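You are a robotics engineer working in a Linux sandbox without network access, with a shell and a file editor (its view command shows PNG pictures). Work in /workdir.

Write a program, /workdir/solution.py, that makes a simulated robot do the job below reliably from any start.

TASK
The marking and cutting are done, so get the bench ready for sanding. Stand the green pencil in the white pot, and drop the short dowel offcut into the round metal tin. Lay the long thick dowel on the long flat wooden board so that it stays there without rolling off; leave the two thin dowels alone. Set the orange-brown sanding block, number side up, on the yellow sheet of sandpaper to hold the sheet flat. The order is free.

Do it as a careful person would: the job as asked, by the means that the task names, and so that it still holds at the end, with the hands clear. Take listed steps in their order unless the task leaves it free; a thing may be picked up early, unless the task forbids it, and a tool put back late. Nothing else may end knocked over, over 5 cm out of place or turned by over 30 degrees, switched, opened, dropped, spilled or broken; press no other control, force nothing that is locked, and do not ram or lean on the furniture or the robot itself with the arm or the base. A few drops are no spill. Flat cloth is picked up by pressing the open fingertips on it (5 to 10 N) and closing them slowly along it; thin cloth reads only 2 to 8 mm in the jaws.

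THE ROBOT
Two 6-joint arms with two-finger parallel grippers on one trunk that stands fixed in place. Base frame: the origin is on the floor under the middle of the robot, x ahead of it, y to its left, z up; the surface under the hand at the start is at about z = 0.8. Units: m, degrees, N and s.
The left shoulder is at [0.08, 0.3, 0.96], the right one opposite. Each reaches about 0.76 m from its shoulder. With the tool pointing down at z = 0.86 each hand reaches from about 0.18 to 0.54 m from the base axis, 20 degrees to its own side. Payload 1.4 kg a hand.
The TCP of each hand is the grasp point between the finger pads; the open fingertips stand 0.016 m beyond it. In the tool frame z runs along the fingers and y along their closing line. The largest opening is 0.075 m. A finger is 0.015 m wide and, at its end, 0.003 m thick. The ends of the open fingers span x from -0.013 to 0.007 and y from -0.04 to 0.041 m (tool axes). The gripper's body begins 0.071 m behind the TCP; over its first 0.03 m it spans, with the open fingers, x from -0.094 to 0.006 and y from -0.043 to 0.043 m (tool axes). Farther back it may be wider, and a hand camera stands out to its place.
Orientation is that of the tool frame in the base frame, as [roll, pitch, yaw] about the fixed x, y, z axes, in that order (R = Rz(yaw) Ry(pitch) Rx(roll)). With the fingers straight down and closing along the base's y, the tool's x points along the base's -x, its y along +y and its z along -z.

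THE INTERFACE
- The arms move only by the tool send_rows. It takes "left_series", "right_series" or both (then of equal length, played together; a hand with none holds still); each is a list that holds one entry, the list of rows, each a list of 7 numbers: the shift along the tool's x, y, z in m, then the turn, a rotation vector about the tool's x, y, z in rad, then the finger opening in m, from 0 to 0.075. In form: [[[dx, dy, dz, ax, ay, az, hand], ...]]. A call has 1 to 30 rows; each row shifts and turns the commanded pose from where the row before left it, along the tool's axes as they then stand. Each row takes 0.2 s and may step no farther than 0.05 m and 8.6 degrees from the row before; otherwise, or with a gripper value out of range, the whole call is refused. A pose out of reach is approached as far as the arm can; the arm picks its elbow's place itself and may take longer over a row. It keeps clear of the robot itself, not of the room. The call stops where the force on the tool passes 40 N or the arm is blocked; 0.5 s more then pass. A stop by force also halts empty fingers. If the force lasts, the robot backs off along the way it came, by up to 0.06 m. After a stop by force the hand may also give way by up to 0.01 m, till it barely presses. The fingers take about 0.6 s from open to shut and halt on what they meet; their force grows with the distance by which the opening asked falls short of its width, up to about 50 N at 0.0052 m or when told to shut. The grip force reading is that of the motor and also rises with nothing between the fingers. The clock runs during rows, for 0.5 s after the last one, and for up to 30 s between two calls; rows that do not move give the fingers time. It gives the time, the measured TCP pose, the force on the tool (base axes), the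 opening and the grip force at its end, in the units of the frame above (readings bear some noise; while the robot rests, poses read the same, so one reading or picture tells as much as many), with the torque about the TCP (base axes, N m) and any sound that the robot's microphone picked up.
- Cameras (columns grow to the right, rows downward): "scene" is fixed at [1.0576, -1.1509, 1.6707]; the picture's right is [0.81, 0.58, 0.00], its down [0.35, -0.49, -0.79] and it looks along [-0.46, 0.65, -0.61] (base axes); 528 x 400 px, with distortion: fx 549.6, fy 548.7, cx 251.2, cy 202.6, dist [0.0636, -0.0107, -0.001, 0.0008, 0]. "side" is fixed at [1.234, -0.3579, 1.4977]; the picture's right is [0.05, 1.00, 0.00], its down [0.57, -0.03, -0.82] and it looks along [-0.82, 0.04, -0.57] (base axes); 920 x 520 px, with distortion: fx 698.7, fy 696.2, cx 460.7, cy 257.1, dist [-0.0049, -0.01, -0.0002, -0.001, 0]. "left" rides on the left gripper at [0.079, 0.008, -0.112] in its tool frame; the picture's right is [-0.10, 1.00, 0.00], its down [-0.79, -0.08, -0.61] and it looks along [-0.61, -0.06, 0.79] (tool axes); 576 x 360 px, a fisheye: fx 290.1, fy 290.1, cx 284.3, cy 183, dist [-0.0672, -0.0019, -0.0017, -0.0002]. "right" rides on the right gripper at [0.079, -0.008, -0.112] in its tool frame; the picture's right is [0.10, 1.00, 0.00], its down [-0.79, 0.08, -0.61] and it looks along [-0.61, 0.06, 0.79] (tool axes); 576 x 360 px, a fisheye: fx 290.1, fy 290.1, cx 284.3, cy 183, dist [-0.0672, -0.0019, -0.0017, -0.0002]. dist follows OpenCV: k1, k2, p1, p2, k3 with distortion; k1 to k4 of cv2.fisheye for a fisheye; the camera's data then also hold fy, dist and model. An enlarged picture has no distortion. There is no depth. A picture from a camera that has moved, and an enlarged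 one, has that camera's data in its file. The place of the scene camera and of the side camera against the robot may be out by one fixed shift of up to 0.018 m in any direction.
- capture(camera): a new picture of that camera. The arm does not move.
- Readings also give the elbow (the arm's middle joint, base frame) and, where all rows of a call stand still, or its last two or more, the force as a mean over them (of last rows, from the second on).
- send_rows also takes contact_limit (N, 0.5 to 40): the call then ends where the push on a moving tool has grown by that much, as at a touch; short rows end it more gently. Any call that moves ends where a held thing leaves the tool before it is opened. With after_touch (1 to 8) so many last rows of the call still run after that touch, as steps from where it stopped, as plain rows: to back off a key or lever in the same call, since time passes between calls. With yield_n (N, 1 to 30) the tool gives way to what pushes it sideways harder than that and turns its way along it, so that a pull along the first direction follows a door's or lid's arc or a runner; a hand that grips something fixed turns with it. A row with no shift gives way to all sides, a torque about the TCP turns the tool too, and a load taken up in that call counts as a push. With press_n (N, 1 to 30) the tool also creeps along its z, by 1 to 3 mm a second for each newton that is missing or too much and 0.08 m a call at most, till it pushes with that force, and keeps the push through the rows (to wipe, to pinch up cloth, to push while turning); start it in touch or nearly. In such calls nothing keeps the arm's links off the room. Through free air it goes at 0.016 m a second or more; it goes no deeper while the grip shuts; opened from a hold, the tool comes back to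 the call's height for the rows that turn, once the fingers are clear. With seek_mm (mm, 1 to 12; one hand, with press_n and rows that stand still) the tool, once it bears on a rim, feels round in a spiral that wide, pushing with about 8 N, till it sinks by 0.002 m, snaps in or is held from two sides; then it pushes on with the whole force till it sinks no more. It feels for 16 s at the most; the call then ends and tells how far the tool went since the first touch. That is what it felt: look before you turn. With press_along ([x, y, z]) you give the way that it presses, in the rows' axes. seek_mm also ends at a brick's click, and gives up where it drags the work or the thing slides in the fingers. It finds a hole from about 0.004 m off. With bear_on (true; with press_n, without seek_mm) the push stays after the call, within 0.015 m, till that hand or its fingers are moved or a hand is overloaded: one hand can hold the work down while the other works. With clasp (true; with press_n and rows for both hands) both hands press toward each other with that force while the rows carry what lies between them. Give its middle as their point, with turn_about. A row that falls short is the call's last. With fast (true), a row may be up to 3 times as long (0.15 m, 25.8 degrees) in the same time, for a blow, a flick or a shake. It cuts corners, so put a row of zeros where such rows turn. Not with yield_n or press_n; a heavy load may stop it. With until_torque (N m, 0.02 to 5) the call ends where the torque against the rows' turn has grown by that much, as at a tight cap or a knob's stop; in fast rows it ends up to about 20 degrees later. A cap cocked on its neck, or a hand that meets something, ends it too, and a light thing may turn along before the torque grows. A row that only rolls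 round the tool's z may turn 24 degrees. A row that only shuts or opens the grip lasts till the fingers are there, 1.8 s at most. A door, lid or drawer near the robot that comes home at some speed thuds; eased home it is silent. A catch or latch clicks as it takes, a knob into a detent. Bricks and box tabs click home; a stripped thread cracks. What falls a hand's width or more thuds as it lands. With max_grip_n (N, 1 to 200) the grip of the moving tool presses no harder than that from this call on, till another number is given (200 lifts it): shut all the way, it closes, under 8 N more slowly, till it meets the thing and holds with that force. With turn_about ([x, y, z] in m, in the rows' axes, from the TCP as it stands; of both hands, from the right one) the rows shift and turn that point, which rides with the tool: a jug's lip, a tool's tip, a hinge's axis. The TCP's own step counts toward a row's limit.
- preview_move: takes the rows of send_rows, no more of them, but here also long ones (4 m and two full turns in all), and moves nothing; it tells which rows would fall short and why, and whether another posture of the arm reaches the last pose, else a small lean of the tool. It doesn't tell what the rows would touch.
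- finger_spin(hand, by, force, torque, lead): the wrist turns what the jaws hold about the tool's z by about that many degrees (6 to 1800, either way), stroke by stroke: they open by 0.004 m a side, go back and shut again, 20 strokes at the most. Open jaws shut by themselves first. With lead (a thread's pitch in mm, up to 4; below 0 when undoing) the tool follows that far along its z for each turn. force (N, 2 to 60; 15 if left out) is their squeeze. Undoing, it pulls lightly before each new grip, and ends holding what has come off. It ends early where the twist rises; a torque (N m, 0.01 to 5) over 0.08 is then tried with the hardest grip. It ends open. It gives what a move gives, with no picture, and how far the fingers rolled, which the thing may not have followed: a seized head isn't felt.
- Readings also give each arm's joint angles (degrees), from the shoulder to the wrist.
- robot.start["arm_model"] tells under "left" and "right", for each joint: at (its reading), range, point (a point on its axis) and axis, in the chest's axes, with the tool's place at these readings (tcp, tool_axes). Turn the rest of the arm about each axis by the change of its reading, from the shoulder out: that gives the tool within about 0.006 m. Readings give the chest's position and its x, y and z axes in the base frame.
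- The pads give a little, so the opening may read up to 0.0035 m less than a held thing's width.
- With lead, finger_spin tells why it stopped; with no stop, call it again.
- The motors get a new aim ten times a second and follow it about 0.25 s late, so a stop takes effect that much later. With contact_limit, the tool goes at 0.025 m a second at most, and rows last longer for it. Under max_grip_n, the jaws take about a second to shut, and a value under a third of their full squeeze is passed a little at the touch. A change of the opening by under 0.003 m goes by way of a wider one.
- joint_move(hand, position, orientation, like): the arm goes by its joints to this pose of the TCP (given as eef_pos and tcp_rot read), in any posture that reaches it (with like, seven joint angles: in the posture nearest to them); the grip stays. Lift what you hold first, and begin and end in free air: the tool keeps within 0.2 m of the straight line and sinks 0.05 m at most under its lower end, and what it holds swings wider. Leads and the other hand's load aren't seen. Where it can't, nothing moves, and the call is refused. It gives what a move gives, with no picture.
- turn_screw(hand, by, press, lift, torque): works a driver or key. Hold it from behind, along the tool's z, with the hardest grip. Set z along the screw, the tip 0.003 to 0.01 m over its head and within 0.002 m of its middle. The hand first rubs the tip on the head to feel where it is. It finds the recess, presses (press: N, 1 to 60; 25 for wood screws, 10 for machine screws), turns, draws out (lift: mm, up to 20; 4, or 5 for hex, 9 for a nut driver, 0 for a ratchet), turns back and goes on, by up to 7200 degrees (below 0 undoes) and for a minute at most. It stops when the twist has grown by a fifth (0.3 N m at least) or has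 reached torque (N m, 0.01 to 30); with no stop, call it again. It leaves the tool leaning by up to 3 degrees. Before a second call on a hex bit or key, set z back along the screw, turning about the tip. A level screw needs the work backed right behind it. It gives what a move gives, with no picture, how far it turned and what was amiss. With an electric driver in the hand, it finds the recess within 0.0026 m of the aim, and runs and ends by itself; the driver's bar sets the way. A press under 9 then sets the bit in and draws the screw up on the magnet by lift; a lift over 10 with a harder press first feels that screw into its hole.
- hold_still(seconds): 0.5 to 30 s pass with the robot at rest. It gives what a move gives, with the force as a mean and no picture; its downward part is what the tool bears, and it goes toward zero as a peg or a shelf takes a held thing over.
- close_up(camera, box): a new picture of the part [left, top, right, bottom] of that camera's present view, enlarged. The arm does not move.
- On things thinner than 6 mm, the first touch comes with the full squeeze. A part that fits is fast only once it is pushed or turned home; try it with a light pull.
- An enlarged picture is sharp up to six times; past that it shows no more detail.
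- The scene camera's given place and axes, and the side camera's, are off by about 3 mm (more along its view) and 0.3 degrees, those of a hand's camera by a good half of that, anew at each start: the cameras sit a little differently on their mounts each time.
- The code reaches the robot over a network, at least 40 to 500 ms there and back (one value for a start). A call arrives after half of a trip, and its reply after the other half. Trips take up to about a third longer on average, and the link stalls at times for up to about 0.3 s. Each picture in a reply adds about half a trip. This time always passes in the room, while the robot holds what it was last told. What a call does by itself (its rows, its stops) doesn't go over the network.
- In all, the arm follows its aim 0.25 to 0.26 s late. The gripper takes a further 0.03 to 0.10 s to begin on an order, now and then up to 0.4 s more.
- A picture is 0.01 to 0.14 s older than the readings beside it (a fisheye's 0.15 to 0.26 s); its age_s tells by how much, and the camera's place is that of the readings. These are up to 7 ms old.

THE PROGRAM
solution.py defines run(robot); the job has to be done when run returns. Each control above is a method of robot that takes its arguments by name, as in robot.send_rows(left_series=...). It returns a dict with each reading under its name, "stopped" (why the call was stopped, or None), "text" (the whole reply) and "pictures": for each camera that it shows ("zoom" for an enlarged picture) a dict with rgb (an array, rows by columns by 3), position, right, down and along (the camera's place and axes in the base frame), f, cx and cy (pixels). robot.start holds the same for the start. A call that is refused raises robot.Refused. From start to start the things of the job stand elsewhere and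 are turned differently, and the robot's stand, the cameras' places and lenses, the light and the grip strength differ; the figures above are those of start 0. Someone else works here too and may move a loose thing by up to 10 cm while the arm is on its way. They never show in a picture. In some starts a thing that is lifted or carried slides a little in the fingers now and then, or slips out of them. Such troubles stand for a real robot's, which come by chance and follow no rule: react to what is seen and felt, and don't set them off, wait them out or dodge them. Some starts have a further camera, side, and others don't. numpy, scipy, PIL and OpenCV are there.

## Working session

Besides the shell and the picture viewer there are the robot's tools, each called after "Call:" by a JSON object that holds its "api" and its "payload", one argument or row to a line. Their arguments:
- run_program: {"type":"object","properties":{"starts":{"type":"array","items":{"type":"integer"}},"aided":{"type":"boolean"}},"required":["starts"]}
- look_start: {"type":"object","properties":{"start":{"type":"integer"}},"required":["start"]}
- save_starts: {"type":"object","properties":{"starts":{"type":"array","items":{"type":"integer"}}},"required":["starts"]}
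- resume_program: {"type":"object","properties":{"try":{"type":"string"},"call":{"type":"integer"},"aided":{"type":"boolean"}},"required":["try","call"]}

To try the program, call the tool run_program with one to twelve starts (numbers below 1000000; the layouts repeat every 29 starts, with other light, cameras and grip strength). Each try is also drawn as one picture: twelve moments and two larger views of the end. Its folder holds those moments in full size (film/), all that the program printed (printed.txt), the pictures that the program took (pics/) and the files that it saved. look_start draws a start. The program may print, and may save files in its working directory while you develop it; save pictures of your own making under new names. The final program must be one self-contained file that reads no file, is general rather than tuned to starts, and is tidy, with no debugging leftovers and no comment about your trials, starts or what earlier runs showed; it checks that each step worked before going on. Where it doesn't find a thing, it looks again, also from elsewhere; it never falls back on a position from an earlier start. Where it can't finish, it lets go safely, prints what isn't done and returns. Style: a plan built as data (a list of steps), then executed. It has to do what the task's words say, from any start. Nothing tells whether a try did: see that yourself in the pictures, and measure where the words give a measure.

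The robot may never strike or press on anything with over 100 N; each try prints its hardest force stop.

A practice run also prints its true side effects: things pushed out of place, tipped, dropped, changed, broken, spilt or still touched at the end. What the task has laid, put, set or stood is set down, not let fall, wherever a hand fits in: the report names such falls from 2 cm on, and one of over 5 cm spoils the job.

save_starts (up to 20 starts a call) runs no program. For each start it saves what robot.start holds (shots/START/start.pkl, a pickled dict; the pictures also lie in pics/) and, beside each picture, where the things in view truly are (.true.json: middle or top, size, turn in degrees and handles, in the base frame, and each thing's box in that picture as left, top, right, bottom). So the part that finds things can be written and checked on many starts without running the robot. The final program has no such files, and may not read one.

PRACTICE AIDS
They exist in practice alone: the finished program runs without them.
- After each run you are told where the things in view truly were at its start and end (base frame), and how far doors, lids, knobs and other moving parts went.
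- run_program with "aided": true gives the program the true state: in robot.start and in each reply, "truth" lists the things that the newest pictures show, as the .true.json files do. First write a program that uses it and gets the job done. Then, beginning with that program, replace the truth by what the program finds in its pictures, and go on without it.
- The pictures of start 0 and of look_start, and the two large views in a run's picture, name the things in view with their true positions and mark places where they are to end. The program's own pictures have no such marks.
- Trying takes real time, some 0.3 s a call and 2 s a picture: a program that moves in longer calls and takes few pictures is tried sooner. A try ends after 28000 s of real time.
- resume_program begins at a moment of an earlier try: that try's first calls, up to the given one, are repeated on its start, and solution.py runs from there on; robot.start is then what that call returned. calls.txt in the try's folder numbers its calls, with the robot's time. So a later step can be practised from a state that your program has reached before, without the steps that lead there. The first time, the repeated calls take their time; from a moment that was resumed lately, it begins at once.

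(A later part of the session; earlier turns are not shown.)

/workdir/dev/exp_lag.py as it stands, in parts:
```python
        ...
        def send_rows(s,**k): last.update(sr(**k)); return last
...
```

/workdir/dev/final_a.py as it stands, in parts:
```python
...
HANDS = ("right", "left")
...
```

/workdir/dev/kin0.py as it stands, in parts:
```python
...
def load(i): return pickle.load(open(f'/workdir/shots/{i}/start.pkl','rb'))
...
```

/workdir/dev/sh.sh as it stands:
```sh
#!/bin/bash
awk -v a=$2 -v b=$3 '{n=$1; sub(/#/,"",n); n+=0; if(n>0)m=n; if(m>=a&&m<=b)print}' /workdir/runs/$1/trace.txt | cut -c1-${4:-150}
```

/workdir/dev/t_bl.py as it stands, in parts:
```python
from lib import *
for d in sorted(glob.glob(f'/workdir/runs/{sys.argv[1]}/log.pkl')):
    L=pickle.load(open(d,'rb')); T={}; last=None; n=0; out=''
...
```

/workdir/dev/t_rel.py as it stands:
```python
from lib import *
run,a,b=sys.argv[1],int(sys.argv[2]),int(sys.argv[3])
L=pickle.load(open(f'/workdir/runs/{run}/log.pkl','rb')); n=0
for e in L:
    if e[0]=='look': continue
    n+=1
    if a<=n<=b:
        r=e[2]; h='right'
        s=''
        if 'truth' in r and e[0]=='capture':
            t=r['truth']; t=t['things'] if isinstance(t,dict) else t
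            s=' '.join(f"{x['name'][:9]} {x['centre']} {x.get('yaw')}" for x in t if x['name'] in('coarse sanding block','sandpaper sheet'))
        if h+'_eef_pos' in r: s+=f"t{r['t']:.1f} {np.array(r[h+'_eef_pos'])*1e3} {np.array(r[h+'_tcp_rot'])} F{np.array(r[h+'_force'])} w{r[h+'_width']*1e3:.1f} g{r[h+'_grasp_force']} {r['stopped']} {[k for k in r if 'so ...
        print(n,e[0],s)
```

View /workdir/viz/a.png

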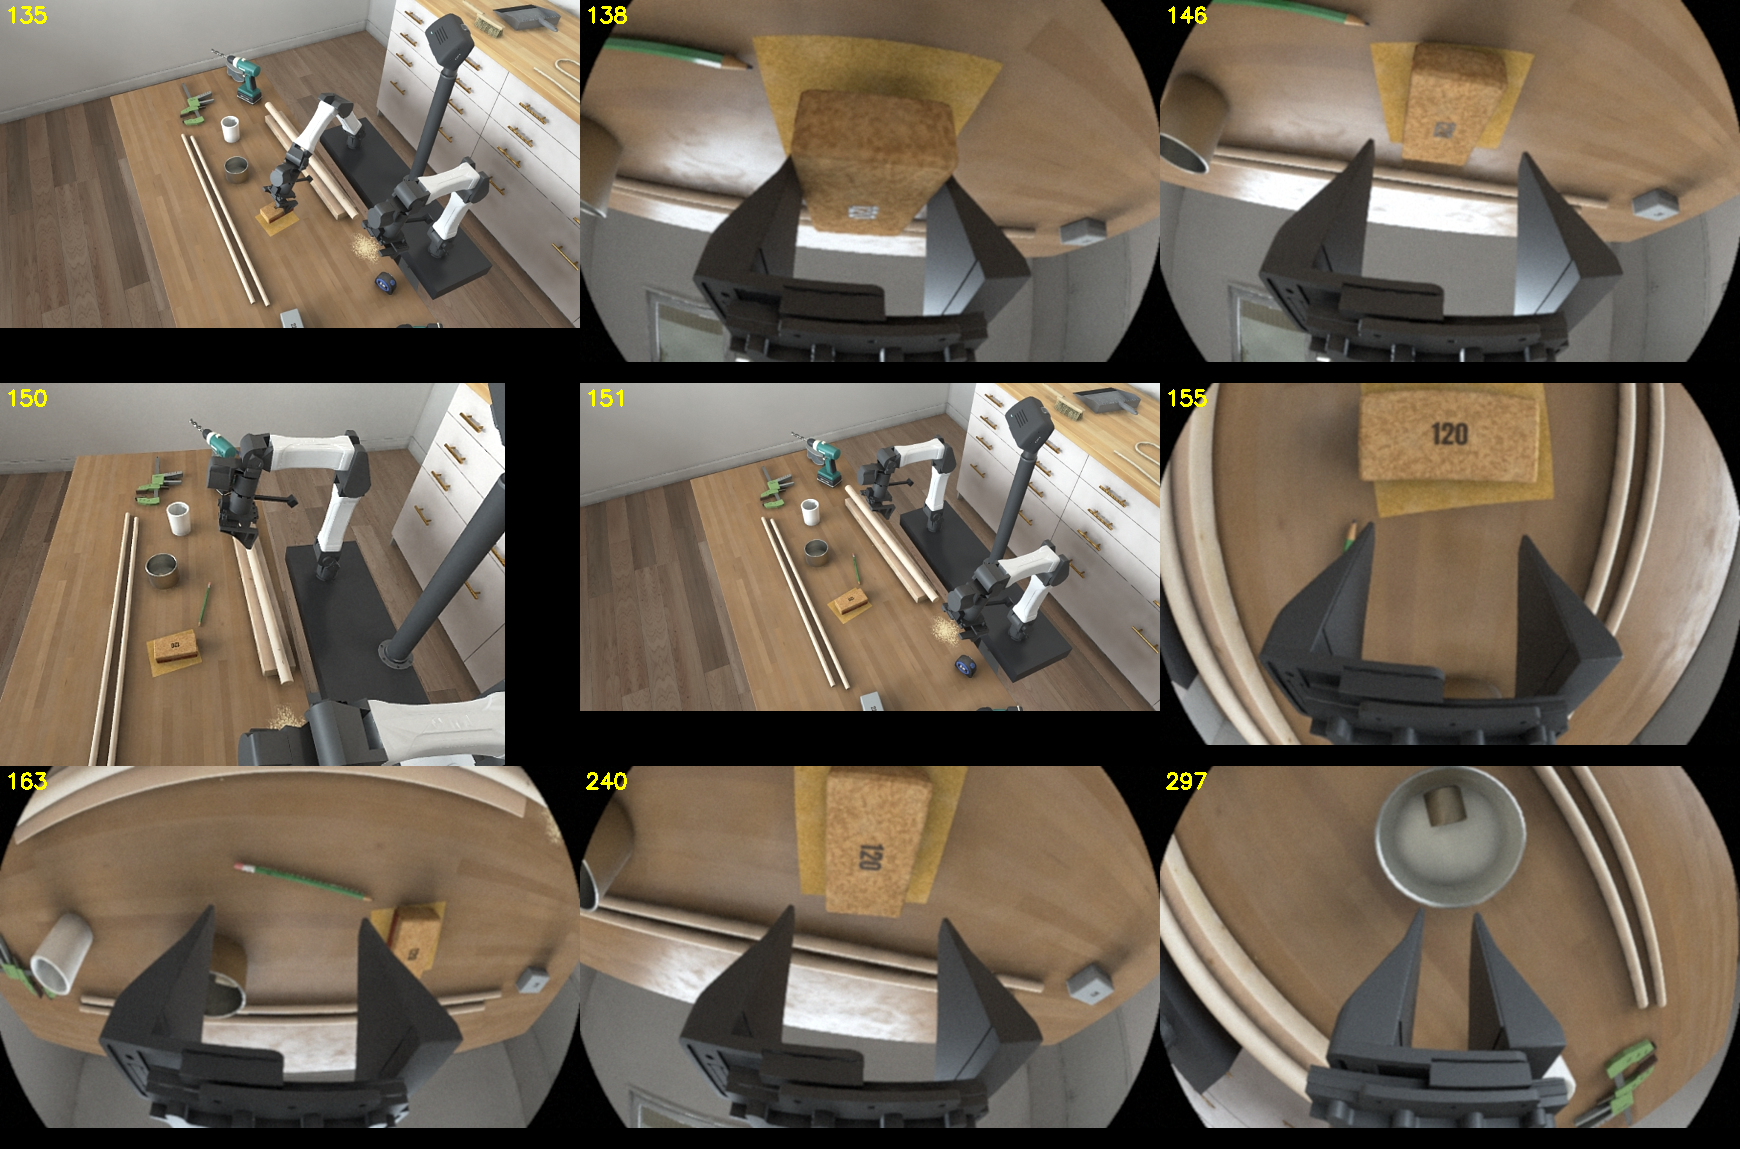

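```bash
cd /workdir; cat > solution.py <<'EOF'
import numpy as np
from scipy.spatial.transform import Rotation
def run(robot):
    last={}
    def tell(label):
        r=robot.capture(camera="right"); t=r["truth"]; t=t["things"] if isinstance(t,dict) else t
        print(label,[(x["name"][:6],x["centre"],x.get("yaw"),{k:v for k,v in x.items() if k not in("name","centre","yaw","box","size","own_corners")}) for x in t if x["name"] in("coarse sanding block","sandpaper sheet")],last.get("right_eef_pos"),last.get("right_force"),last.get("right_width"))
    def rows(shift,n,w,**k):
        nonlocal last
        R=Rotation.from_euler("xyz",robot.start["right_tcp_rot"],degrees=True).as_matrix()
        last=robot.send_rows(right_series=[[list(R.T@np.array(shift)/n)+[0,0,0,w]]*n],**k)
    last=robot.start
    tell("start")
    robot.hold_still(seconds=2); tell("wait")
    rows([0,0,0],4,0.0,max_grip_n=8); tell("slack")
    rows([0,0,0],8,0.07,max_grip_n=8); tell("open70")
    robot.hold_still(seconds=2); tell("wait")
    rows([0,0,0],5,0.075,max_grip_n=200); tell("open75")
    for i in range(4):
        rows([-0.005,0,0.02],3,0.075); tell("up")
    robot.hold_still(seconds=4); tell("wait")
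EOF
```

```text
(no output)
```

Call:
{"api": "resume_program", "payload": {
  "try": "029_start328",
  "call": 119,
  "aided": true
}}

```text
start 328: the program ran to its end; ended at 250 s after 21 calls; force stops 0; side effects: none; picture: runs/030_start328/film.png
truly, at the start (base frame, m): pencil middle [0.457, -0.264, 0.804], turned 76.0 degrees; pen pot middle [0.528, -0.622, 0.85], turned 133.0 degrees; dowel end middle [0.636, -0.506, 0.815], turned -145.0 degrees; scrap tin middle [0.586, -0.388, 0.835], turned -111.0 degrees; thick four-spot dowel middle [0.4, -0.33, 0.816], turned 90.0 degrees; backer board top top [0.281, -0.332, 0.838], turned 93.0 degrees; coarse sanding block middle [0.532, 0.08, 0.816], turned 26.0 degrees; sandpaper sheet middle [0.52, -0.11, 0.8], its own corners [[0.599, -0.154, 0.8], [0.579, -0.041, 0.8], [0.441, -0.065, 0.8], [0.461, -0.179, 0.8]], 100% lying open; tape measure middle [0.29, 0.32, 0.833], turned 110.0 degrees; backer board middle [0.281, -0.332, 0.819], turned 93.0 degrees; sander switch middle [0.401, 0.507, 0.887], slid to 0.0 (shut 0.0, open 0.016); palm sander middle [0.365, 0.524, 0.867], turned 164.0 degrees; fine sanding block middle [0.65, 0.33, 0.816], turned 82.0 degrees; battery pack middle [0.289, 0.568, 0.885], turned 162.0 degrees; thin dowel middle [0.697, -0.24, 0.808], turned 90.0 degrees; thin dowel middle [0.736, -0.27, 0.808], turned 90.0 degrees
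truly, at the end (base frame, m): pencil middle [0.457, -0.264, 0.804], turned 76.0 degrees; pen pot middle [0.528, -0.622, 0.85], turned 133.0 degrees; dowel end middle [0.598, -0.366, 0.82], turned 158.0 degrees; scrap tin middle [0.586, -0.388, 0.835], turned -111.0 degrees; thick four-spot dowel middle [0.28, -0.333, 0.854], turned 94.0 degrees; backer board top top [0.281, -0.332, 0.838], turned 93.0 degrees; coarse sanding block middle [0.519, -0.11, 0.816], turned 10.0 degrees; sandpaper sheet middle [0.52, -0.11, 0.8], its own corners [[0.599, -0.155, 0.8], [0.579, -0.041, 0.8], [0.441, -0.065, 0.801], [0.461, -0.179, 0.8]], 100% lying open; tape measure middle [0.29, 0.32, 0.833], turned 110.0 degrees; thin dowel middle [0.697, -0.24, 0.808], turned 90.0 degrees; sander switch middle [0.401, 0.507, 0.887], slid to 0.0 (shut 0.0, open 0.016); backer board middle [0.281, -0.332, 0.819], turned 93.0 degrees; palm sander middle [0.365, 0.524, 0.867], turned 164.0 degrees; thin dowel middle [0.736, -0.27, 0.808], turned 90.0 degrees; battery pack middle [0.289, 0.568, 0.885], turned 162.0 degrees; fine sanding block middle [0.65, 0.33, 0.816], turned 82.0 degrees
truly, parts that move: sander switch slides from 0 (shut) to 16 (open) mm: 0 at the start, 0 to 0 on the way, 0 at the end; drill direction switch slides from -6 (shut) to 6 (open) mm: 6 at the start, 6 to 6 on the way, 6 at the end; spare bar clamp release lever turns from 0 (shut) to 22 (open) degrees: -0 at the start, -0 to -0 on the way, -0 at the end
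, [0.519, -0.11, 0.816], 10.0, {'tilt': 0, 'foot_top_z': [0.8, 0.832]}), ('sandpa', [0.52, -0.11, 0.8], None, {'corners': [[0.441, -0.065, 0.801], [0.461, -0.179, 0.8], [0.599, -0.155, 0.8], [0.579, -0.041, 0.8]], 'top_z': 0.801, 'lies_open': 1.0})] [0.4945, -0.1079, 0.8342] [-1.1, 0.2, -0.7] 0.0703
wait [('coarse', [0.519, -0.11, 0.816], 10.0, {'tilt': 0, 'foot_top_z': [0.8, 0.832]}), ('sandpa', [0.52, -0.11, 0.8], None, {'corners': [[0.441, -0.065, 0.801], [0.461, -0.179, 0.8], [0.599, -0.155, 0.8], [0.579, -0.041, 0.8]], 'top_z': 0.801, 'lies_open': 1.0})] [0.4945, -0.1079, 0.8342] [-1.1, 0.2, -0.7] 0.0703
open75 [('coarse', [0.519, -0.11, 0.816], 10.0, {'tilt': 0, 'foot_top_z': [0.8, 0.832]}), ('sandpa', [0.52, -0.11, 0.8], None, {'corners': [[0.441, -0.065, 0.801], [0.461, -0.179, 0.8], [0.599, -0.155, 0.8], [0.579, -0.041, 0.8]], 'top_z': 0.801, 'lies_open': 1.0})] [0.4945, -0.1077, 0.8342] [0.1, 0.5, -0.7] 0.075
up [('coarse', [0.519, -0.11, 0.816], 10.0, {'tilt': 0, 'foot_top_z': [0.8, 0.832]}), ('sandpa', [0.52, -0.11, 0.8], None, {'corners': [[0.441, -0.065, 0.801], [0.461, -0.179, 0.8], [0.599, -0.155, 0.8], [0.579, -0.041, 0.8]], 'top_z': 0.801, 'lies_open': 1.0})] [0.4884, -0.1094, 0.8455] [3.5, 0.5, -2.3] 0.075
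up [('coarse', [0.519, -0.11, 0.816], 10.0, {'tilt': 0, 'foot_top_z': [0.8, 0.832]}), ('sandpa', [0.52, -0.11, 0.8], None, {'corners': [[0.441, -0.065, 0.801], [0.461, -0.179, 0.8], [0.599, -0.155, 0.8], [0.579, -0.041, 0.8]], 'top_z': 0.801, 'lies_open': 1.0})] [0.4831, -0.1103, 0.8655] [1.6, -0.4, -2.7] 0.075
up [('coarse', [0.519, -0.11, 0.816], 10.0, {'tilt': 0, 'foot_top_z': [0.8, 0.832]}), ('sandpa', [0.52, -0.11, 0.8], None, {'corners': [[0.441, -0.065, 0.801], [0.461, -0.179, 0.8], [0.599, -0.155, 0.8], [0.579, -0.041, 0.8]], 'top_z': 0.801, 'lies_open': 1.0})] [0.4774, -0.1103, 0.8841] [0.5, 0.0, -1.6] 0.075
up [('coarse', [0.519, -0.11, 0.816], 10.0, {'tilt': 0, 'foot_top_z': [0.8, 0.832]}), ('sandpa', [0.52, -0.11, 0.8], None, {'corners': [[0.441, -0.065, 0.801], [0.461, -0.179, 0.8], [0.599, -0.155, 0.8], [0.579, -0.041, 0.8]], 'top_z': 0.801, 'lies_open': 1.0})] [0.4728, -0.1103, 0.9051] [-0.3, -1.1, -2.3] 0.075
wait [('coarse', [0.519, -0.11, 0.816], 10.0, {'tilt': 0, 'foot_top_z': [0.8, 0.832]}), ('sandpa', [0.52, -0.11, 0.8], None, {'corners': [[0.441, -0.065, 0.801], [0.461, -0.179, 0.8], [0.599, -0.155, 0.8], [0.579, -0.041, 0.8]], 'top_z': 0.801, 'lies_open': 1.0})] [0.4728, -0.1103, 0.9051] [-0.3, -1.1, -2.3] 0.075
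```

```bash
cd /workdir; head -4 runs/030_start328/printed.txt | cut -c1-420; cat > solution.py <<'EOF'
def run(robot):
    def tell(label):
        r=robot.capture(camera="side"); t=r["truth"]; t=t["things"] if isinstance(t,dict) else t
        print(label,[(x["name"][:6],x["centre"],x.get("tilt"),x.get("foot_top_z")) for x in t if x["name"] in("coarse sanding block","sandpaper sheet")])
    print([robot.start.get("right_"+k) for k in ("eef_pos","force","width","grasp_force")])
    tell("start")
    for i in range(3):
        robot.hold_still(seconds=1); tell("wait")
EOF
```

```text
start [('coarse', [0.519, -0.11, 0.822], 10.0, {'tilt': 1, 'foot_top_z': [0.805, 0.839]}), ('sandpa', [0.52, -0.11, 0.8], None, {'corners': [[0.441, -0.065, 0.8], [0.461, -0.179, 0.8], [0.599, -0.154, 0.8], [0.579, -0.041, 0.8]], 'top_z': 0.801, 'lies_open': 1.0})] [0.4945, -0.1076, 0.8343] [0.9, 0.8, -1.0] 0.0627
wait [('coarse', [0.519, -0.11, 0.822], 10.0, {'tilt': 1, 'foot_top_z': [0.805, 0.839]}), ('sandpa', [0.52, -0.11, 0.8], None, {'corners': [[0.441, -0.065, 0.8], [0.461, -0.179, 0.8], [0.599, -0.154, 0.8], [0.579, -0.041, 0.8]], 'top_z': 0.801, 'lies_open': 1.0})] [0.4945, -0.1076, 0.8343] [0.9, 0.8, -1.0] 0.0627
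slack [('coarse', [0.519, -0.11, 0.822], 10.0, {'tilt': 1, 'foot_top_z': [0.805, 0.839]}), ('sandpa', [0.52, -0.11, 0.8], None, {'corners': [[0.441, -0.065, 0.8], [0.461, -0.179, 0.8], [0.599, -0.154, 0.8], [0.579, -0.041, 0.8]], 'top_z': 0.801, 'lies_open': 1.0})] [0.4944, -0.1078, 0.8341] [-1.8, 0.0, 0.6] 0.0633
open70 [('coarse', [0.519, -0.11, 0.816], 10.0, {'tilt': 0, 'foot_top_z': [0.8, 0.832]}), ('sandpa', [0.52, -0.11, 0.8], None, {'corners': [[0.441, -0.065, 0.801], [0.461, -0.179, 0.8], [0.599, -0.155, 0.8], [0.579, -0.041, 0.8]], 'top_z': 0.801, 'lies_open': 1.0})] [0.4945, -0.1079, 0.8342] [-1.1, 0.2, -0.7] 0.0703
```

Call:
{"api": "resume_program", "payload": {
  "try": "029_start328",
  "call": 121,
  "aided": true
}}

```text
start 328: the program ran to its end; ended at 236 s after 7 calls; force stops 0; side effects: none; picture: runs/031_start328/film.png
truly, at the start (base frame, m): pencil middle [0.457, -0.264, 0.804], turned 76.0 degrees; pen pot middle [0.528, -0.622, 0.85], turned 133.0 degrees; dowel end middle [0.636, -0.506, 0.815], turned -145.0 degrees; scrap tin middle [0.586, -0.388, 0.835], turned -111.0 degrees; thick four-spot dowel middle [0.4, -0.33, 0.816], turned 90.0 degrees; backer board top top [0.281, -0.332, 0.838], turned 93.0 degrees; coarse sanding block middle [0.532, 0.08, 0.816], turned 26.0 degrees; sandpaper sheet middle [0.52, -0.11, 0.8], its own corners [[0.599, -0.154, 0.8], [0.579, -0.041, 0.8], [0.441, -0.065, 0.8], [0.461, -0.179, 0.8]], 100% lying open; tape measure middle [0.29, 0.32, 0.833], turned 110.0 degrees; backer board middle [0.281, -0.332, 0.819], turned 93.0 degrees; sander switch middle [0.401, 0.507, 0.887], slid to 0.0 (shut 0.0, open 0.016); palm sander middle [0.365, 0.524, 0.867], turned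 164.0 degrees; fine sanding block middle [0.65, 0.33, 0.816], turned 82.0 degrees; battery pack middle [0.289, 0.568, 0.885], turned 162.0 degrees; thin dowel middle [0.697, -0.24, 0.808], turned 90.0 degrees; thin dowel middle [0.736, -0.27, 0.808], turned 90.0 degrees
truly, at the end (base frame, m): pencil middle [0.457, -0.264, 0.804], turned 76.0 degrees; pen pot middle [0.528, -0.622, 0.85], turned 133.0 degrees; scrap tin middle [0.586, -0.388, 0.835], turned -111.0 degrees; thick four-spot dowel middle [0.28, -0.333, 0.854], turned 94.0 degrees; backer board top top [0.281, -0.332, 0.838], turned 93.0 degrees; coarse sanding block middle [0.545, -0.109, 0.816], turned 4.0 degrees; sandpaper sheet middle [0.555, -0.105, 0.8], its own corners [[0.635, -0.147, 0.8], [0.611, -0.034, 0.8], [0.474, -0.064, 0.8], [0.498, -0.176, 0.8]], 100% lying open; tape measure middle [0.29, 0.32, 0.833], turned 110.0 degrees; thin dowel middle [0.697, -0.24, 0.808], turned 90.0 degrees; sander switch middle [0.401, 0.507, 0.887], slid to 0.0 (shut 0.0, open 0.016); thin dowel middle [0.736, -0.27, 0.808], turned 90.0 degrees; backer board middle [0.281, -0.332, 0.819], turned 93.0 degrees; palm sander middle [0.365, 0.524, 0.867], turned 164.0 degrees; battery pack middle [0.289, 0.568, 0.885], turned 162.0 degrees; fine sanding block middle [0.65, 0.33, 0.816], turned 82.0 degrees
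truly, parts that move: sander switch slides from 0 (shut) to 16 (open) mm: 0 at the start, 0 to 0 on the way, 0 at the end
[[0.4948, -0.1075, 0.8343], [-1.9, -0.5, 0.5], 0.0703, 0.0]
start [('coarse', [0.545, -0.109, 0.816], 0, [0.8, 0.832]), ('sandpa', [0.555, -0.105, 0.8], None, None)]
wait [('coarse', [0.545, -0.109, 0.816], 0, [0.8, 0.832]), ('sandpa', [0.555, -0.105, 0.8], None, None)]
wait [('coarse', [0.545, -0.109, 0.816], 0, [0.8, 0.832]), ('sandpa', [0.555, -0.105, 0.8], None, None)]
wait [('coarse', [0.545, -0.109, 0.816], 0, [0.8, 0.832]), ('sandpa', [0.555, -0.105, 0.8], None, None)]
```

```bash
cd /workdir/dev; sed -i "s/if 'truth' in r and e\[0\]=='capture':/if 'truth' in r:/" t_rel.py; python3 t_rel.py 028_start270 114 121 | cut -c1-140; cat exp_release.py | head -60
```

```text
114 capture coarse sa [0.521, -0.109, 0.838] 10.0 sandpaper [0.52, -0.11, 0.8] None
115 send_rows coarse sa [0.521, -0.109, 0.82] 10.0 sandpaper [0.52, -0.11, 0.8] Nonet202.3 [ 500.1 -106.6  833.5] [-177.5   32.9 -166.9] F[-
116 send_rows coarse sa [0.52, -0.11, 0.82] 10.0 sandpaper [0.52, -0.11, 0.8] Nonet203.4 [ 498.5 -106.1  833.2] [-177.3   32.6 -166.8] F[-0.
117 send_rows coarse sa [0.52, -0.11, 0.82] 10.0 sandpaper [0.52, -0.11, 0.8] Nonet204.8 [ 498.7 -106.5  833.3] [-177.5   32.6 -166.9] F[ 0.
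118 send_rows coarse sa [0.499, -0.11, 0.816] 10.0 sandpaper [0.524, -0.115, 0.8] Nonet207.1 [ 498.8 -105.4  833.9] [-177.6   32.7 -166.8] F
119 send_rows coarse sa [0.499, -0.11, 0.816] 10.0 sandpaper [0.524, -0.115, 0.8] Nonet208.9 [ 498.9 -105.5  833.9] [-177.6   32.7 -166.8] F
120 send_rows coarse sa [0.499, -0.11, 0.816] 10.0 sandpaper [0.524, -0.115, 0.8] Nonet211.6 [ 482.8 -107.7  908.3] [-177.5   32.2 -166.5] F
121 capture coarse sa [0.499, -0.11, 0.816] 10.0 sandpaper [0.524, -0.115, 0.8] None

def _truth(rig):
    r=_LOG[-1][2] if _LOG[-1][0]!='look' else _LOG[-2][2]
    t=[t for t in r.get('truth',[]) if t['name']=='coarse sanding block']; return t[0] if t else None
def _exp(robot):
    rig=Rig(robot); survey(rig); w=rig.world; step=PLAN[2]; carry_out(rig,PLAN[0]); res={k:[] for k in 'ABC'}; hand=None
    def rows(hand,op,n,**k):
        rig.openings[hand]=op; r=robot.send_rows(**{hand+'_series':[[[0,0,0,0,0,0,op]]*n]},**k); rig.note(r); return r
    for cyc in range(45):
        v='ABC'[cyc%3]
        try:
            if hand is None:
                hand=pick(rig,step); c=choose_spot(w,step,hand,w.loads[hand][1]); rig.travel(hand,w.reach(hand,c.tool.shifted(c.back))); lower(rig,hand,c.tool,c.back); rig.look('scene')
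                tool=c.tool; w.lose_hold(hand); rows(hand,.075,5); rig.look('scene')
            r=rows(hand,0.,8,max_grip_n=12 if v=='B' else 200); g=r[hand+'_grasp_force']
            if not rig.holds(hand,'block'): raise Trouble('miss')
            rig.shift(hand,UP*.015); lower(rig,hand,tool,UP*.015); a=_truth(rig)
            rows(hand,.075 if v=='C' else .070,8); b=_truth(rig); d=np.linalg.norm((np.array(b['centre'])-a['centre'])[:2])*1e3
            res[v].append(int(round(d)))
            if d>6 or b.get('tilt',0)>10: print('kick',v,cyc,a,b,g); raise Trouble('kick')
        except Trouble as t:
            print(t); 
            if hand: rows(hand,.075,5,max_grip_n=200)
            clear_hands(rig); hand=None
            if 'cannot' in str(t): break
    print(res, 'tool tilt',np.degrees(np.arccos(-tool.R[2,2])).round())
_run=_exp
```

```bash
cd /workdir; cat > solution.py <<'EOF'
import numpy as np
from scipy.spatial.transform import Rotation
def run(robot):
    last=robot.start; width=0.0
    def get(n):
        t=last["truth"]; t=t["things"] if isinstance(t,dict) else t
        return [x for x in t if x["name"]==n][0]
    B=lambda: np.array(get("coarse sanding block")["centre"]); S=lambda: np.array(get("sandpaper sheet")["centre"])
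    foot=lambda: get("coarse sanding block")["foot_top_z"][0]
    P=lambda: np.array(last["right_eef_pos"])
    R=Rotation.from_euler("xyz",robot.start["right_tcp_rot"],degrees=True).as_matrix()
    def rows(shift,n,w=None,**k):
        nonlocal last,width
        width=width if w is None else w
        last=robot.send_rows(right_series=[[list(R.T@np.array(shift,float)/n)+[0,0,0,width]]*n],**k)
    def servo(err,tol,n=8,g=0.8):
        for _ in range(n):
            e=err()
            if np.linalg.norm(e)<tol: break
            rows(g*e,max(1,int(np.linalg.norm(e)/0.005)))
    robot.capture(camera="side"); rows([0,0,0],1)
    off=P()-B(); home=S(); res={}
    rng=np.random.default_rng(1)
    for cyc in range(90):
        v=("gap4","touch","press")[cyc%3]
        rows([0,0,0.012],2)
        aim=S()+np.clip(home-S(),-.008,.008)+rng.uniform(-.003,.003,3)
        servo(lambda:(aim-B())*[1,1,0],0.002)
        s0=S()
        servo(lambda:np.array([0,0,(0.804 if v=="gap4" else 0.801)-foot()]),0.0007,12,0.9)
        if v=="touch": rows([0,0,-0.0015],1)
        if v=="press": rows([0,0,-0.005],2)
        b1,s1,f1,t1=B(),S(),foot(),get("coarse sanding block")["tilt"]
        rows([0,0,0],4,0.0,max_grip_n=8)
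        rows([0,0,0],8,0.07,max_grip_n=8)
        n=lambda d:int(round(np.linalg.norm(d[:2])*1e3))
        res.setdefault(v,[]).append((n(s1-s0),n(B()-b1),n(S()-s1)))
        if get("coarse sanding block")["tilt"]>10: print("tipped",v,cyc); break
        rows([0,0,0],2,0.075,max_grip_n=200)
        servo(lambda:B()+off-P(),0.002)
        rows([0,0,0],4,0.0,max_grip_n=200)
        if abs(last["right_width"]-0.063)>0.003: print("miss",cyc); break
    for v in res: print(v," ".join("%d/%d/%d"%r for r in res[v]))
EOF
```

```text
(no output)
```

Call:
{"api": "resume_program", "payload": {
  "try": "029_start328",
  "call": 119,
  "aided": true
}}

```text
start 328: the program ran to its end; ended at 862 s after 575 calls; force stops 0; side effects: sandpaper was pushed out of place; sanding block is still touched; picture: runs/032_start328/film.png
truly, at the start (base frame, m): pencil middle [0.457, -0.264, 0.804], turned 76.0 degrees; pen pot middle [0.528, -0.622, 0.85], turned 133.0 degrees; dowel end middle [0.636, -0.506, 0.815], turned -145.0 degrees; scrap tin middle [0.586, -0.388, 0.835], turned -111.0 degrees; thick four-spot dowel middle [0.4, -0.33, 0.816], turned 90.0 degrees; backer board top top [0.281, -0.332, 0.838], turned 93.0 degrees; coarse sanding block middle [0.532, 0.08, 0.816], turned 26.0 degrees; sandpaper sheet middle [0.52, -0.11, 0.8], its own corners [[0.599, -0.154, 0.8], [0.579, -0.041, 0.8], [0.441, -0.065, 0.8], [0.461, -0.179, 0.8]], 100% lying open; tape measure middle [0.29, 0.32, 0.833], turned 110.0 degrees; backer board middle [0.281, -0.332, 0.819], turned 93.0 degrees; sander switch middle [0.401, 0.507, 0.887], slid to 0.0 (shut 0.0, open 0.016); palm sander middle [0.365, 0.524, 0.867], turned 164.0 degrees; fine sanding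 block middle [0.65, 0.33, 0.816], turned 82.0 degrees; battery pack middle [0.289, 0.568, 0.885], turned 162.0 degrees; thin dowel middle [0.697, -0.24, 0.808], turned 90.0 degrees; thin dowel middle [0.736, -0.27, 0.808], turned 90.0 degrees
truly, at the end (base frame, m): pencil middle [0.493, -0.311, 0.804], turned 115.0 degrees; pen pot middle [0.528, -0.622, 0.85], turned 133.0 degrees; scrap tin middle [0.586, -0.388, 0.835], turned -111.0 degrees; thick four-spot dowel middle [0.271, -0.34, 0.854], turned 95.0 degrees; backer board top top [0.281, -0.332, 0.838], turned 93.0 degrees; coarse sanding block middle [0.443, -0.203, 0.828], turned 9.0 degrees; sandpaper sheet middle [0.429, -0.212, 0.8], its own corners [[0.513, -0.246, 0.8], [0.479, -0.136, 0.801], [0.345, -0.178, 0.8], [0.379, -0.288, 0.8]], 100% lying open; backer board middle [0.281, -0.332, 0.819], turned 93.0 degrees; tape measure middle [0.29, 0.32, 0.833], turned 110.0 degrees; thin dowel middle [0.697, -0.24, 0.808], turned 90.0 degrees; sander switch middle [0.401, 0.507, 0.887], slid to 0.0 (shut 0.0, open 0.016); palm sander middle [0.365, 0.524, 0.867], turned 164.0 degrees; battery pack middle [0.289, 0.568, 0.885], turned 162.0 degrees; thin dowel middle [0.736, -0.27, 0.808], turned 90.0 degrees; fine sanding block middle [0.65, 0.33, 0.816], turned 82.0 degrees
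truly, parts that move: sander switch slides from 0 (shut) to 16 (open) mm: 0 at the start, 0 to 0 on the way, 0 at the end
tipped touch 34
gap4 0/1/0 0/2/2 0/16/16 0/12/14 0/5/5 0/0/0 1/4/0 0/3/0 1/1/0 0/2/1 42/13/3 0/1/0
touch 0/0/0 2/1/0 0/1/0 0/0/0 0/1/2 0/0/0 1/0/0 0/2/1 0/0/0 0/1/0 1/1/1 0/2/0
press 2/3/4 1/1/0 0/1/0 2/1/1 2/2/3 2/2/1 2/1/1 0/1/0 1/3/2 0/0/0 1/1/1
```

View /workdir/runs/032_start328/film.png

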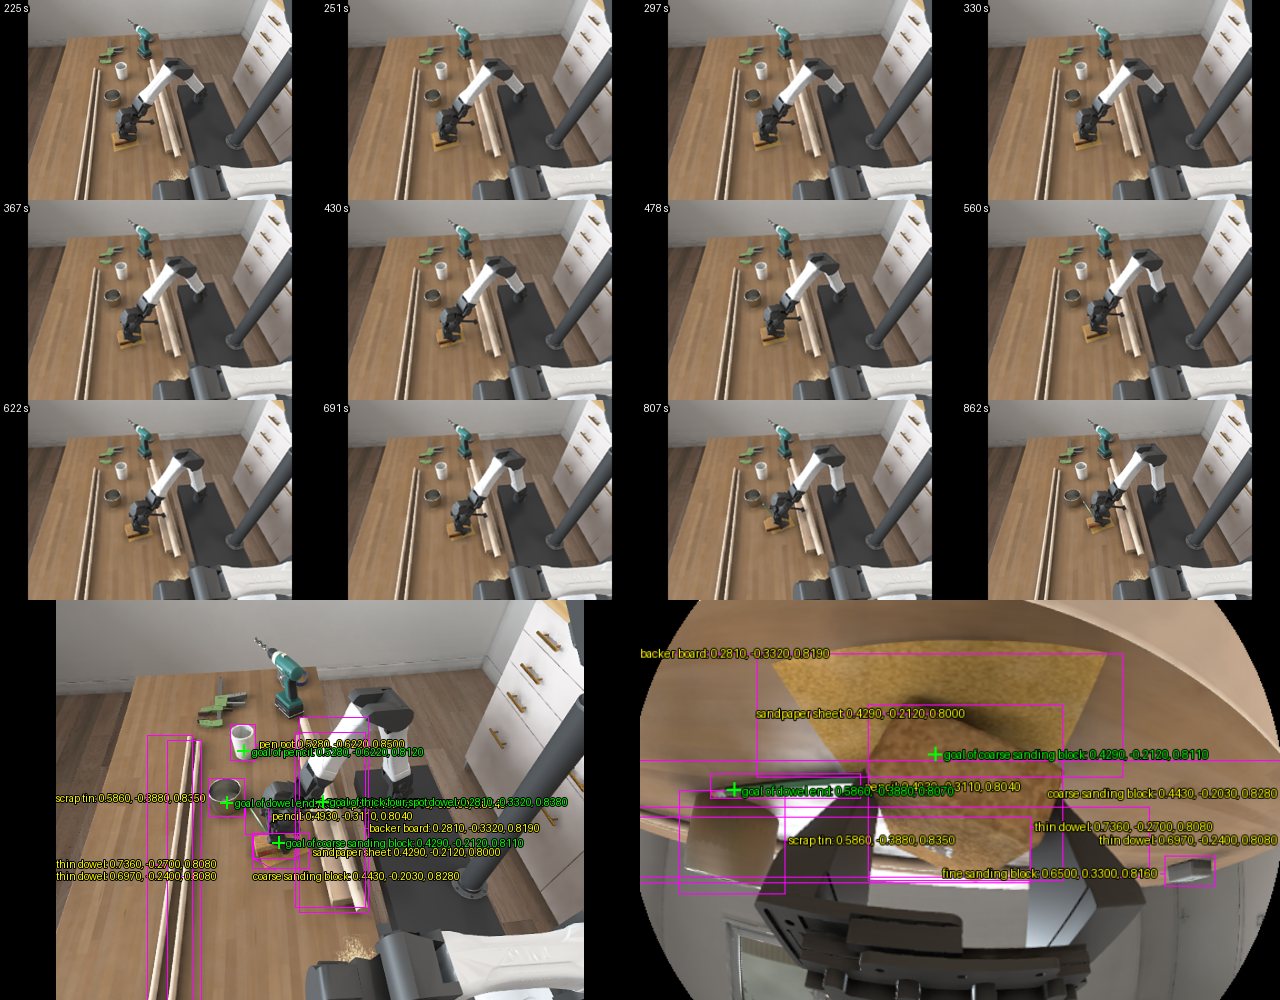

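```bash
cd /workdir/dev; export OPENBLAS_NUM_THREADS=1; cat > t_drop.py <<'EOF'
from lib import *
rows=[]
for d in sorted(glob.glob(f'/workdir/runs/{sys.argv[1]}/log.pkl')):
    L=[e for e in pickle.load(open(d,'rb')) if e[0]=='send_rows']
    def get(e,n):
        t=e[2].get('truth',[]); t=t['things'] if isinstance(t,dict) else t
        t=[x for x in t if x['name']==n]; return t[0] if t else None
    for k,e in enumerate(L[:-3]):
        for h in HANDS:
            if e[1].get('max_grip_n')==8 and h+'_series' in e[1] and abs(e[2][h+'_width']-.063)<.002:
                b=[get(x,'coarse sanding block') for x in L[k-3:k+4]]; s=[get(x,'sandpaper sheet') for x in L[k-3:k+4]]
                if None in b or None in s or np.hypot(*(np.array(b[3]['centre'])-s[3]['centre'])[:2])>.04: continue
                n=lambda a,b:int(round(np.linalg.norm((np.array(a['centre'])-b['centre'])[:2])*1e3))
                rows.append((round((b[3]['foot_top_z'][0]-.8)*1e3),b[3]['tilt'],n(s[0],s[3]),n(b[3],b[6]),n(s[3],s[6]),d.split('/')[3].replace('start',''),round(float(np.array(L[k-2][2][h+'_force'])[2]),1)))
rows.sort()
for f in sorted({r[0] for r in rows}): print('foot',f,' '.join(f't{r[1]}:{r[2]}/{r[3]}/{r[4]}' for r in rows if r[0]==f))
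EOF
python3 t_drop.py "0[12]*"; grep -n "def level_spots" -B2 -A22 ../parts/50_planning.py; cat build.sh; cat hack_back.py | head -30; tail -30 debug.py
```

```text
foot 0 t0:0/0/0 t0:0/0/0 t0:0/0/0 t0:0/0/0 t0:0/0/0 t0:0/0/0 t0:0/0/0 t0:0/1/0 t0:1/0/0 t0:1/0/0 t0:1/0/0 t0:1/0/0 t0:14/0/7 t1:0/0/0 t1:0/0/0 t1:0/0/0 t1:0/1/1 t1:1/0/0 t1:2/0/0 t2:0/0/0 t2:2/0/1 t3:0/2/2 t3:3/1/1 t7:2/2/1 t21:0/4/1
foot 1 t0:0/0/0 t0:0/1/1 t0:2/0/0 t1:0/0/0 t1:0/0/0 t1:0/0/0 t1:0/1/1 t3:0/1/0
foot 2 t0:0/1/0 t0:0/8/8 t1:0/0/0 t1:0/0/0 t1:0/5/1 t2:0/0/1
foot 3 t0:0/0/0 t0:0/0/0 t1:0/0/0 t1:0/15/14 t1:0/16/15 t1:0/21/6
foot 4 t0:0/0/0 t0:0/0/0 t0:0/0/0 t0:0/1/0 t1:0/0/0 t1:0/1/4 t1:0/2/1 t2:0/1/0
foot 5 t0:0/0/0 t0:0/0/0 t0:0/0/0 t0:0/0/0
foot 6 t0:0/1/0
209-
210-
211:def level_spots(support, height, grip, yaw, x, y, costs, lift):
212-    """Tool poses that put a thing level at (x, y, yaw) in its support's frame."""
213-    places = Pose(np.c_[x, y, np.full(len(x), height)], turn(np.outer(np.radians(yaw), UP)))
214-    return Options(support @ places @ grip, costs, UP * lift)
215-
216-
217-def along_board(board, grip):
218-    x = np.array([0, -0.025, 0.025])
219-    height = (KINDS["board"].size[2] + KINDS["dowel"].size[2]) / 2
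220-    return level_spots(board, height, grip, 0 * x, x, 0 * x, (x / 0.025) ** 2, 0.028)
221-
222-
223-def onto_sheet(sheet, grip):
224-    yaw, x, y = combinations(np.arange(0, 360, 10), [0, -0.01, 0.01], [0, -0.012, 0.012])
225-    costs = 3 * np.sin(np.radians(yaw)) ** 2 + (np.hypot(x, y) / 0.012) ** 2
226-    gap = 0.003  # so as not to drag the sheet
227-    return level_spots(sheet, KINDS["block"].size[2] / 2 + gap, grip, yaw, x, y, costs, 0.042)
228-
229-
230-def into_tin(tin, grip):
231-    """The offcut hangs in or just over the tin, whichever way up."""
232-    yaw, tilt, height, inward = combinations(np.arange(-180, 180, 15), [0, 15, 30, 40, 50, 60],
233-                                             [-0.005, 0.015, 0.03, 0.045, 0.06], [0, 0.012])
#!/bin/bash
cd /workdir; cat parts/*.py > solution.py
[ "$1" != final ] && cat dev/debug.py >> solution.py
python3 -c "import ast;ast.parse(open('/workdir/solution.py').read())"; wc -l solution.py
_done=set(); _bc=bring_close
def bring_close(rig,hand,tool,back):
    n=rig.world.loads[hand][0]
    if n not in _done:
        _done.add(n)
        if n=='offcut':
            rig.shift(hand,np.array([-.02,-.11,0.])); rig.jaws(hand,.06)
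        raise Trouble('FORCED')
    return _bc(rig,hand,tool,back)
    if not r: print(f'{_N[0]} backed off',name)
    return r
_gl=glance
def glance(rig,*a):
    r=_gl(rig,*a)
    if r: print(f'{_N[0]} amiss',r)
    return r
for _nm in ('slide','put_back','find'):
    def _wrap(f,nm):
        def g(rig,*a): print(f'#{_N[0]} {nm}' if nm=='find' else f'{_N[0]} {nm}',[x for x in a if isinstance(x,(str,np.ndarray))]); return f(rig,*a)
        return g
    globals()[_nm]=_wrap(globals()[_nm],_nm)
_pa=World.patch_area
def _dpa(s,v,n,h): a=_pa(s,v,n,h); print(f'#{_N[0]} patch {n} {a*1e6:.0f}'); return a
World.patch_area=_dpa
def _chk(f):
    def g(rig):
        n=_N[0]; r=f(rig); print(('#' if r and _N[0]-n<9 else '')+f'{_N[0]} check {f.__name__} {r} in {_N[0]-n} calls'); return r
    return g
PLAN=[s._replace(check=_chk(s.check)) for s in PLAN]
_run=run
def run(robot):
    import io,contextlib
    buf=io.StringIO()
    with contextlib.redirect_stdout(buf):
        try: _run(_Spy(robot))
        except Exception: print('TROUBLE CRASH',_tb.format_exc())
    open('trace.txt','w').write(buf.getvalue())
    print('\n'.join(l[:200] for l in buf.getvalue().splitlines() if not l.startswith('#') or 'STOPPED' in l or 'JUMP' in l))
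    _pickle.dump(_LOG,open('log.pkl','wb'))
```

```bash
cd /workdir/dev; export OPENBLAS_NUM_THREADS=1; sed -i "s/h='right'/h=sys.argv[4] if len(sys.argv)>4 else 'right'/; s/{x.get('yaw')}\"/{x.get('yaw')} {x.get('tilt','')} {x.get('foot_top_z',[''])[0]}\"/" t_rel.py; python3 t_rel.py 022_start228 113 122 left | cut -c1-220; ./sh.sh 022_start228 108 122 200
```

```text
113 send_rows coarse sa [0.57, -0.107, 0.852] -11.0 1 0.835 sandpaper [0.57, -0.11, 0.8] None  t195.6 [ 563.  -113.5  887.2] [-177.4   49.7  170.5] F[-2.3  2.8 -1.3] w62.5 g56.9 None []
114 send_rows coarse sa [0.57, -0.108, 0.83] -11.0 1 0.813 sandpaper [0.57, -0.11, 0.8] None  t197.2 [ 563.1 -114.3  865.8] [-177.3   50.   170.8] F[ 5.2 -6.  -0.3] w62.5 g57.1 None []
115 capture coarse sa [0.57, -0.108, 0.83] -11.0 1 0.813 sandpaper [0.57, -0.11, 0.8] None  
116 send_rows coarse sa [0.57, -0.107, 0.818] -10.0 1 0.801 sandpaper [0.57, -0.11, 0.8] None  t199.5 [ 562.8 -113.4  852.7] [-177.2   50.   171.2] F[-4.5  3.5 -1. ] w62.5 g57.5 None []
117 send_rows coarse sa [0.57, -0.108, 0.817] -10.0 1 0.8 sandpaper [0.567, -0.11, 0.8] None  t200.5 [ 562.7 -113.4  852.1] [-177.1   49.9  171.2] F[ 6.  -5.   0.7] w62.5 g56.7 None []
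118 send_rows coarse sa [0.57, -0.108, 0.816] -11.0 0 0.8 sandpaper [0.556, -0.109, 0.8] None  t201.9 [ 563.3 -113.6  851.3] [-176.9   50.1  171.4] F[ 5.6 -6.   0.6] w63.3 g9.4 None []
119 send_rows coarse sa [0.57, -0.108, 0.816] -10.0 0 0.8 sandpaper [0.549, -0.108, 0.8] None  t205.2 [ 563.6 -113.1  851.1] [-176.9   50.1  171.4] F[-0.4 -0.2 -0.4] w69.9 g0.1 None []
120 send_rows coarse sa [0.57, -0.108, 0.816] -10.0 0 0.8 sandpaper [0.549, -0.108, 0.8] None  t206.9 [ 563.6 -113.1  851.1] [-176.9   50.1  171.4] F[0.4 0.7 0.3] w75.1 g0.1 None []
121 send_rows coarse sa [0.57, -0.108, 0.816] -10.0 0 0.8 sandpaper [0.549, -0.108, 0.8] None  t209.5 [ 534.9 -107.8  920.7] [-177.6   49.3  170.8] F[ 6.9 -4.7 -0.6] w75.1 g0.1 None []
122 capture coarse sa [0.57, -0.108, 0.816] -10.0 0 0.8 sandpaper [0.549, -0.108, 0.8] None  
#108 t191 left 0.5s --6-35796-- moved [] pencil[-2.6  4.4 -0. ] block[-4.7 -1.5  2. ] | block in hand [17.5 -1.6 17.4] ax -49 w 62.5 {'pot'}
#109 t191 left 0.5s --6-55795-- moved [] pencil[-2.5  4.5 -0. ] block[-4.7 -1.5  1.9] | block in hand [17.4 -1.5 17.5] ax -49 w 62.5 
#110 t191 scene 0.7s 999-99899-- moved ['block'] pencil[-2.7  4.7 -0. ] | block in hand [14.8 -1.2 21.7] ax -49 w 62.5 
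#111 t191 side 0.8s 999-699999- moved [] pencil[-3.2  4.4 -0. ] | block in hand [15.4 -1.2 22.2] ax -48 w 62.5 
#112 settle x1 to [ 558.2 -106.3  881.5] err [-0.4  0.4 -2.3] first [-0.4  0.4 -2.3] lead [ 2.5 -2.4 10.8] F [-2.3  2.8 -1.3]
#113 settle x1 to [ 558.2 -106.3  859.5] err [-0.4 -0.2 -1.7] first [-0.4 -0.2 -1.7] lead [ 3.  -2.4 11.7] F [ 5.2 -6.  -0.3]
#114 t197 left 0.4s --5-43796-- moved [] pencil[-3.2  4.4 -0. ] | block in hand [16.4 -0.7 21.6] ax -48 w 62.5 {'tin'}
#116 lower x2 err [-0.7  0.6 -1.7]
#117 jaws 0 -> 63.3 grip 9.4 moved [ 0.6 -0.2 -0.8]
#118 jaws 70 -> 69.9 grip 0.1 moved [ 0.3  0.5 -0.2]
#119 jaws 80 -> 75.1 grip 0.1 moved [0. 0. 0.]
#121 t210 left 0.2s --7-896089- moved [] pencil[-3.1  4.4 -0. ] sheet[21.1 -2.6  0.2] {'sheet'}
#122 travel left to [ 308.2  302.4 1060.2] err [0.6 0.2 0.4]
```

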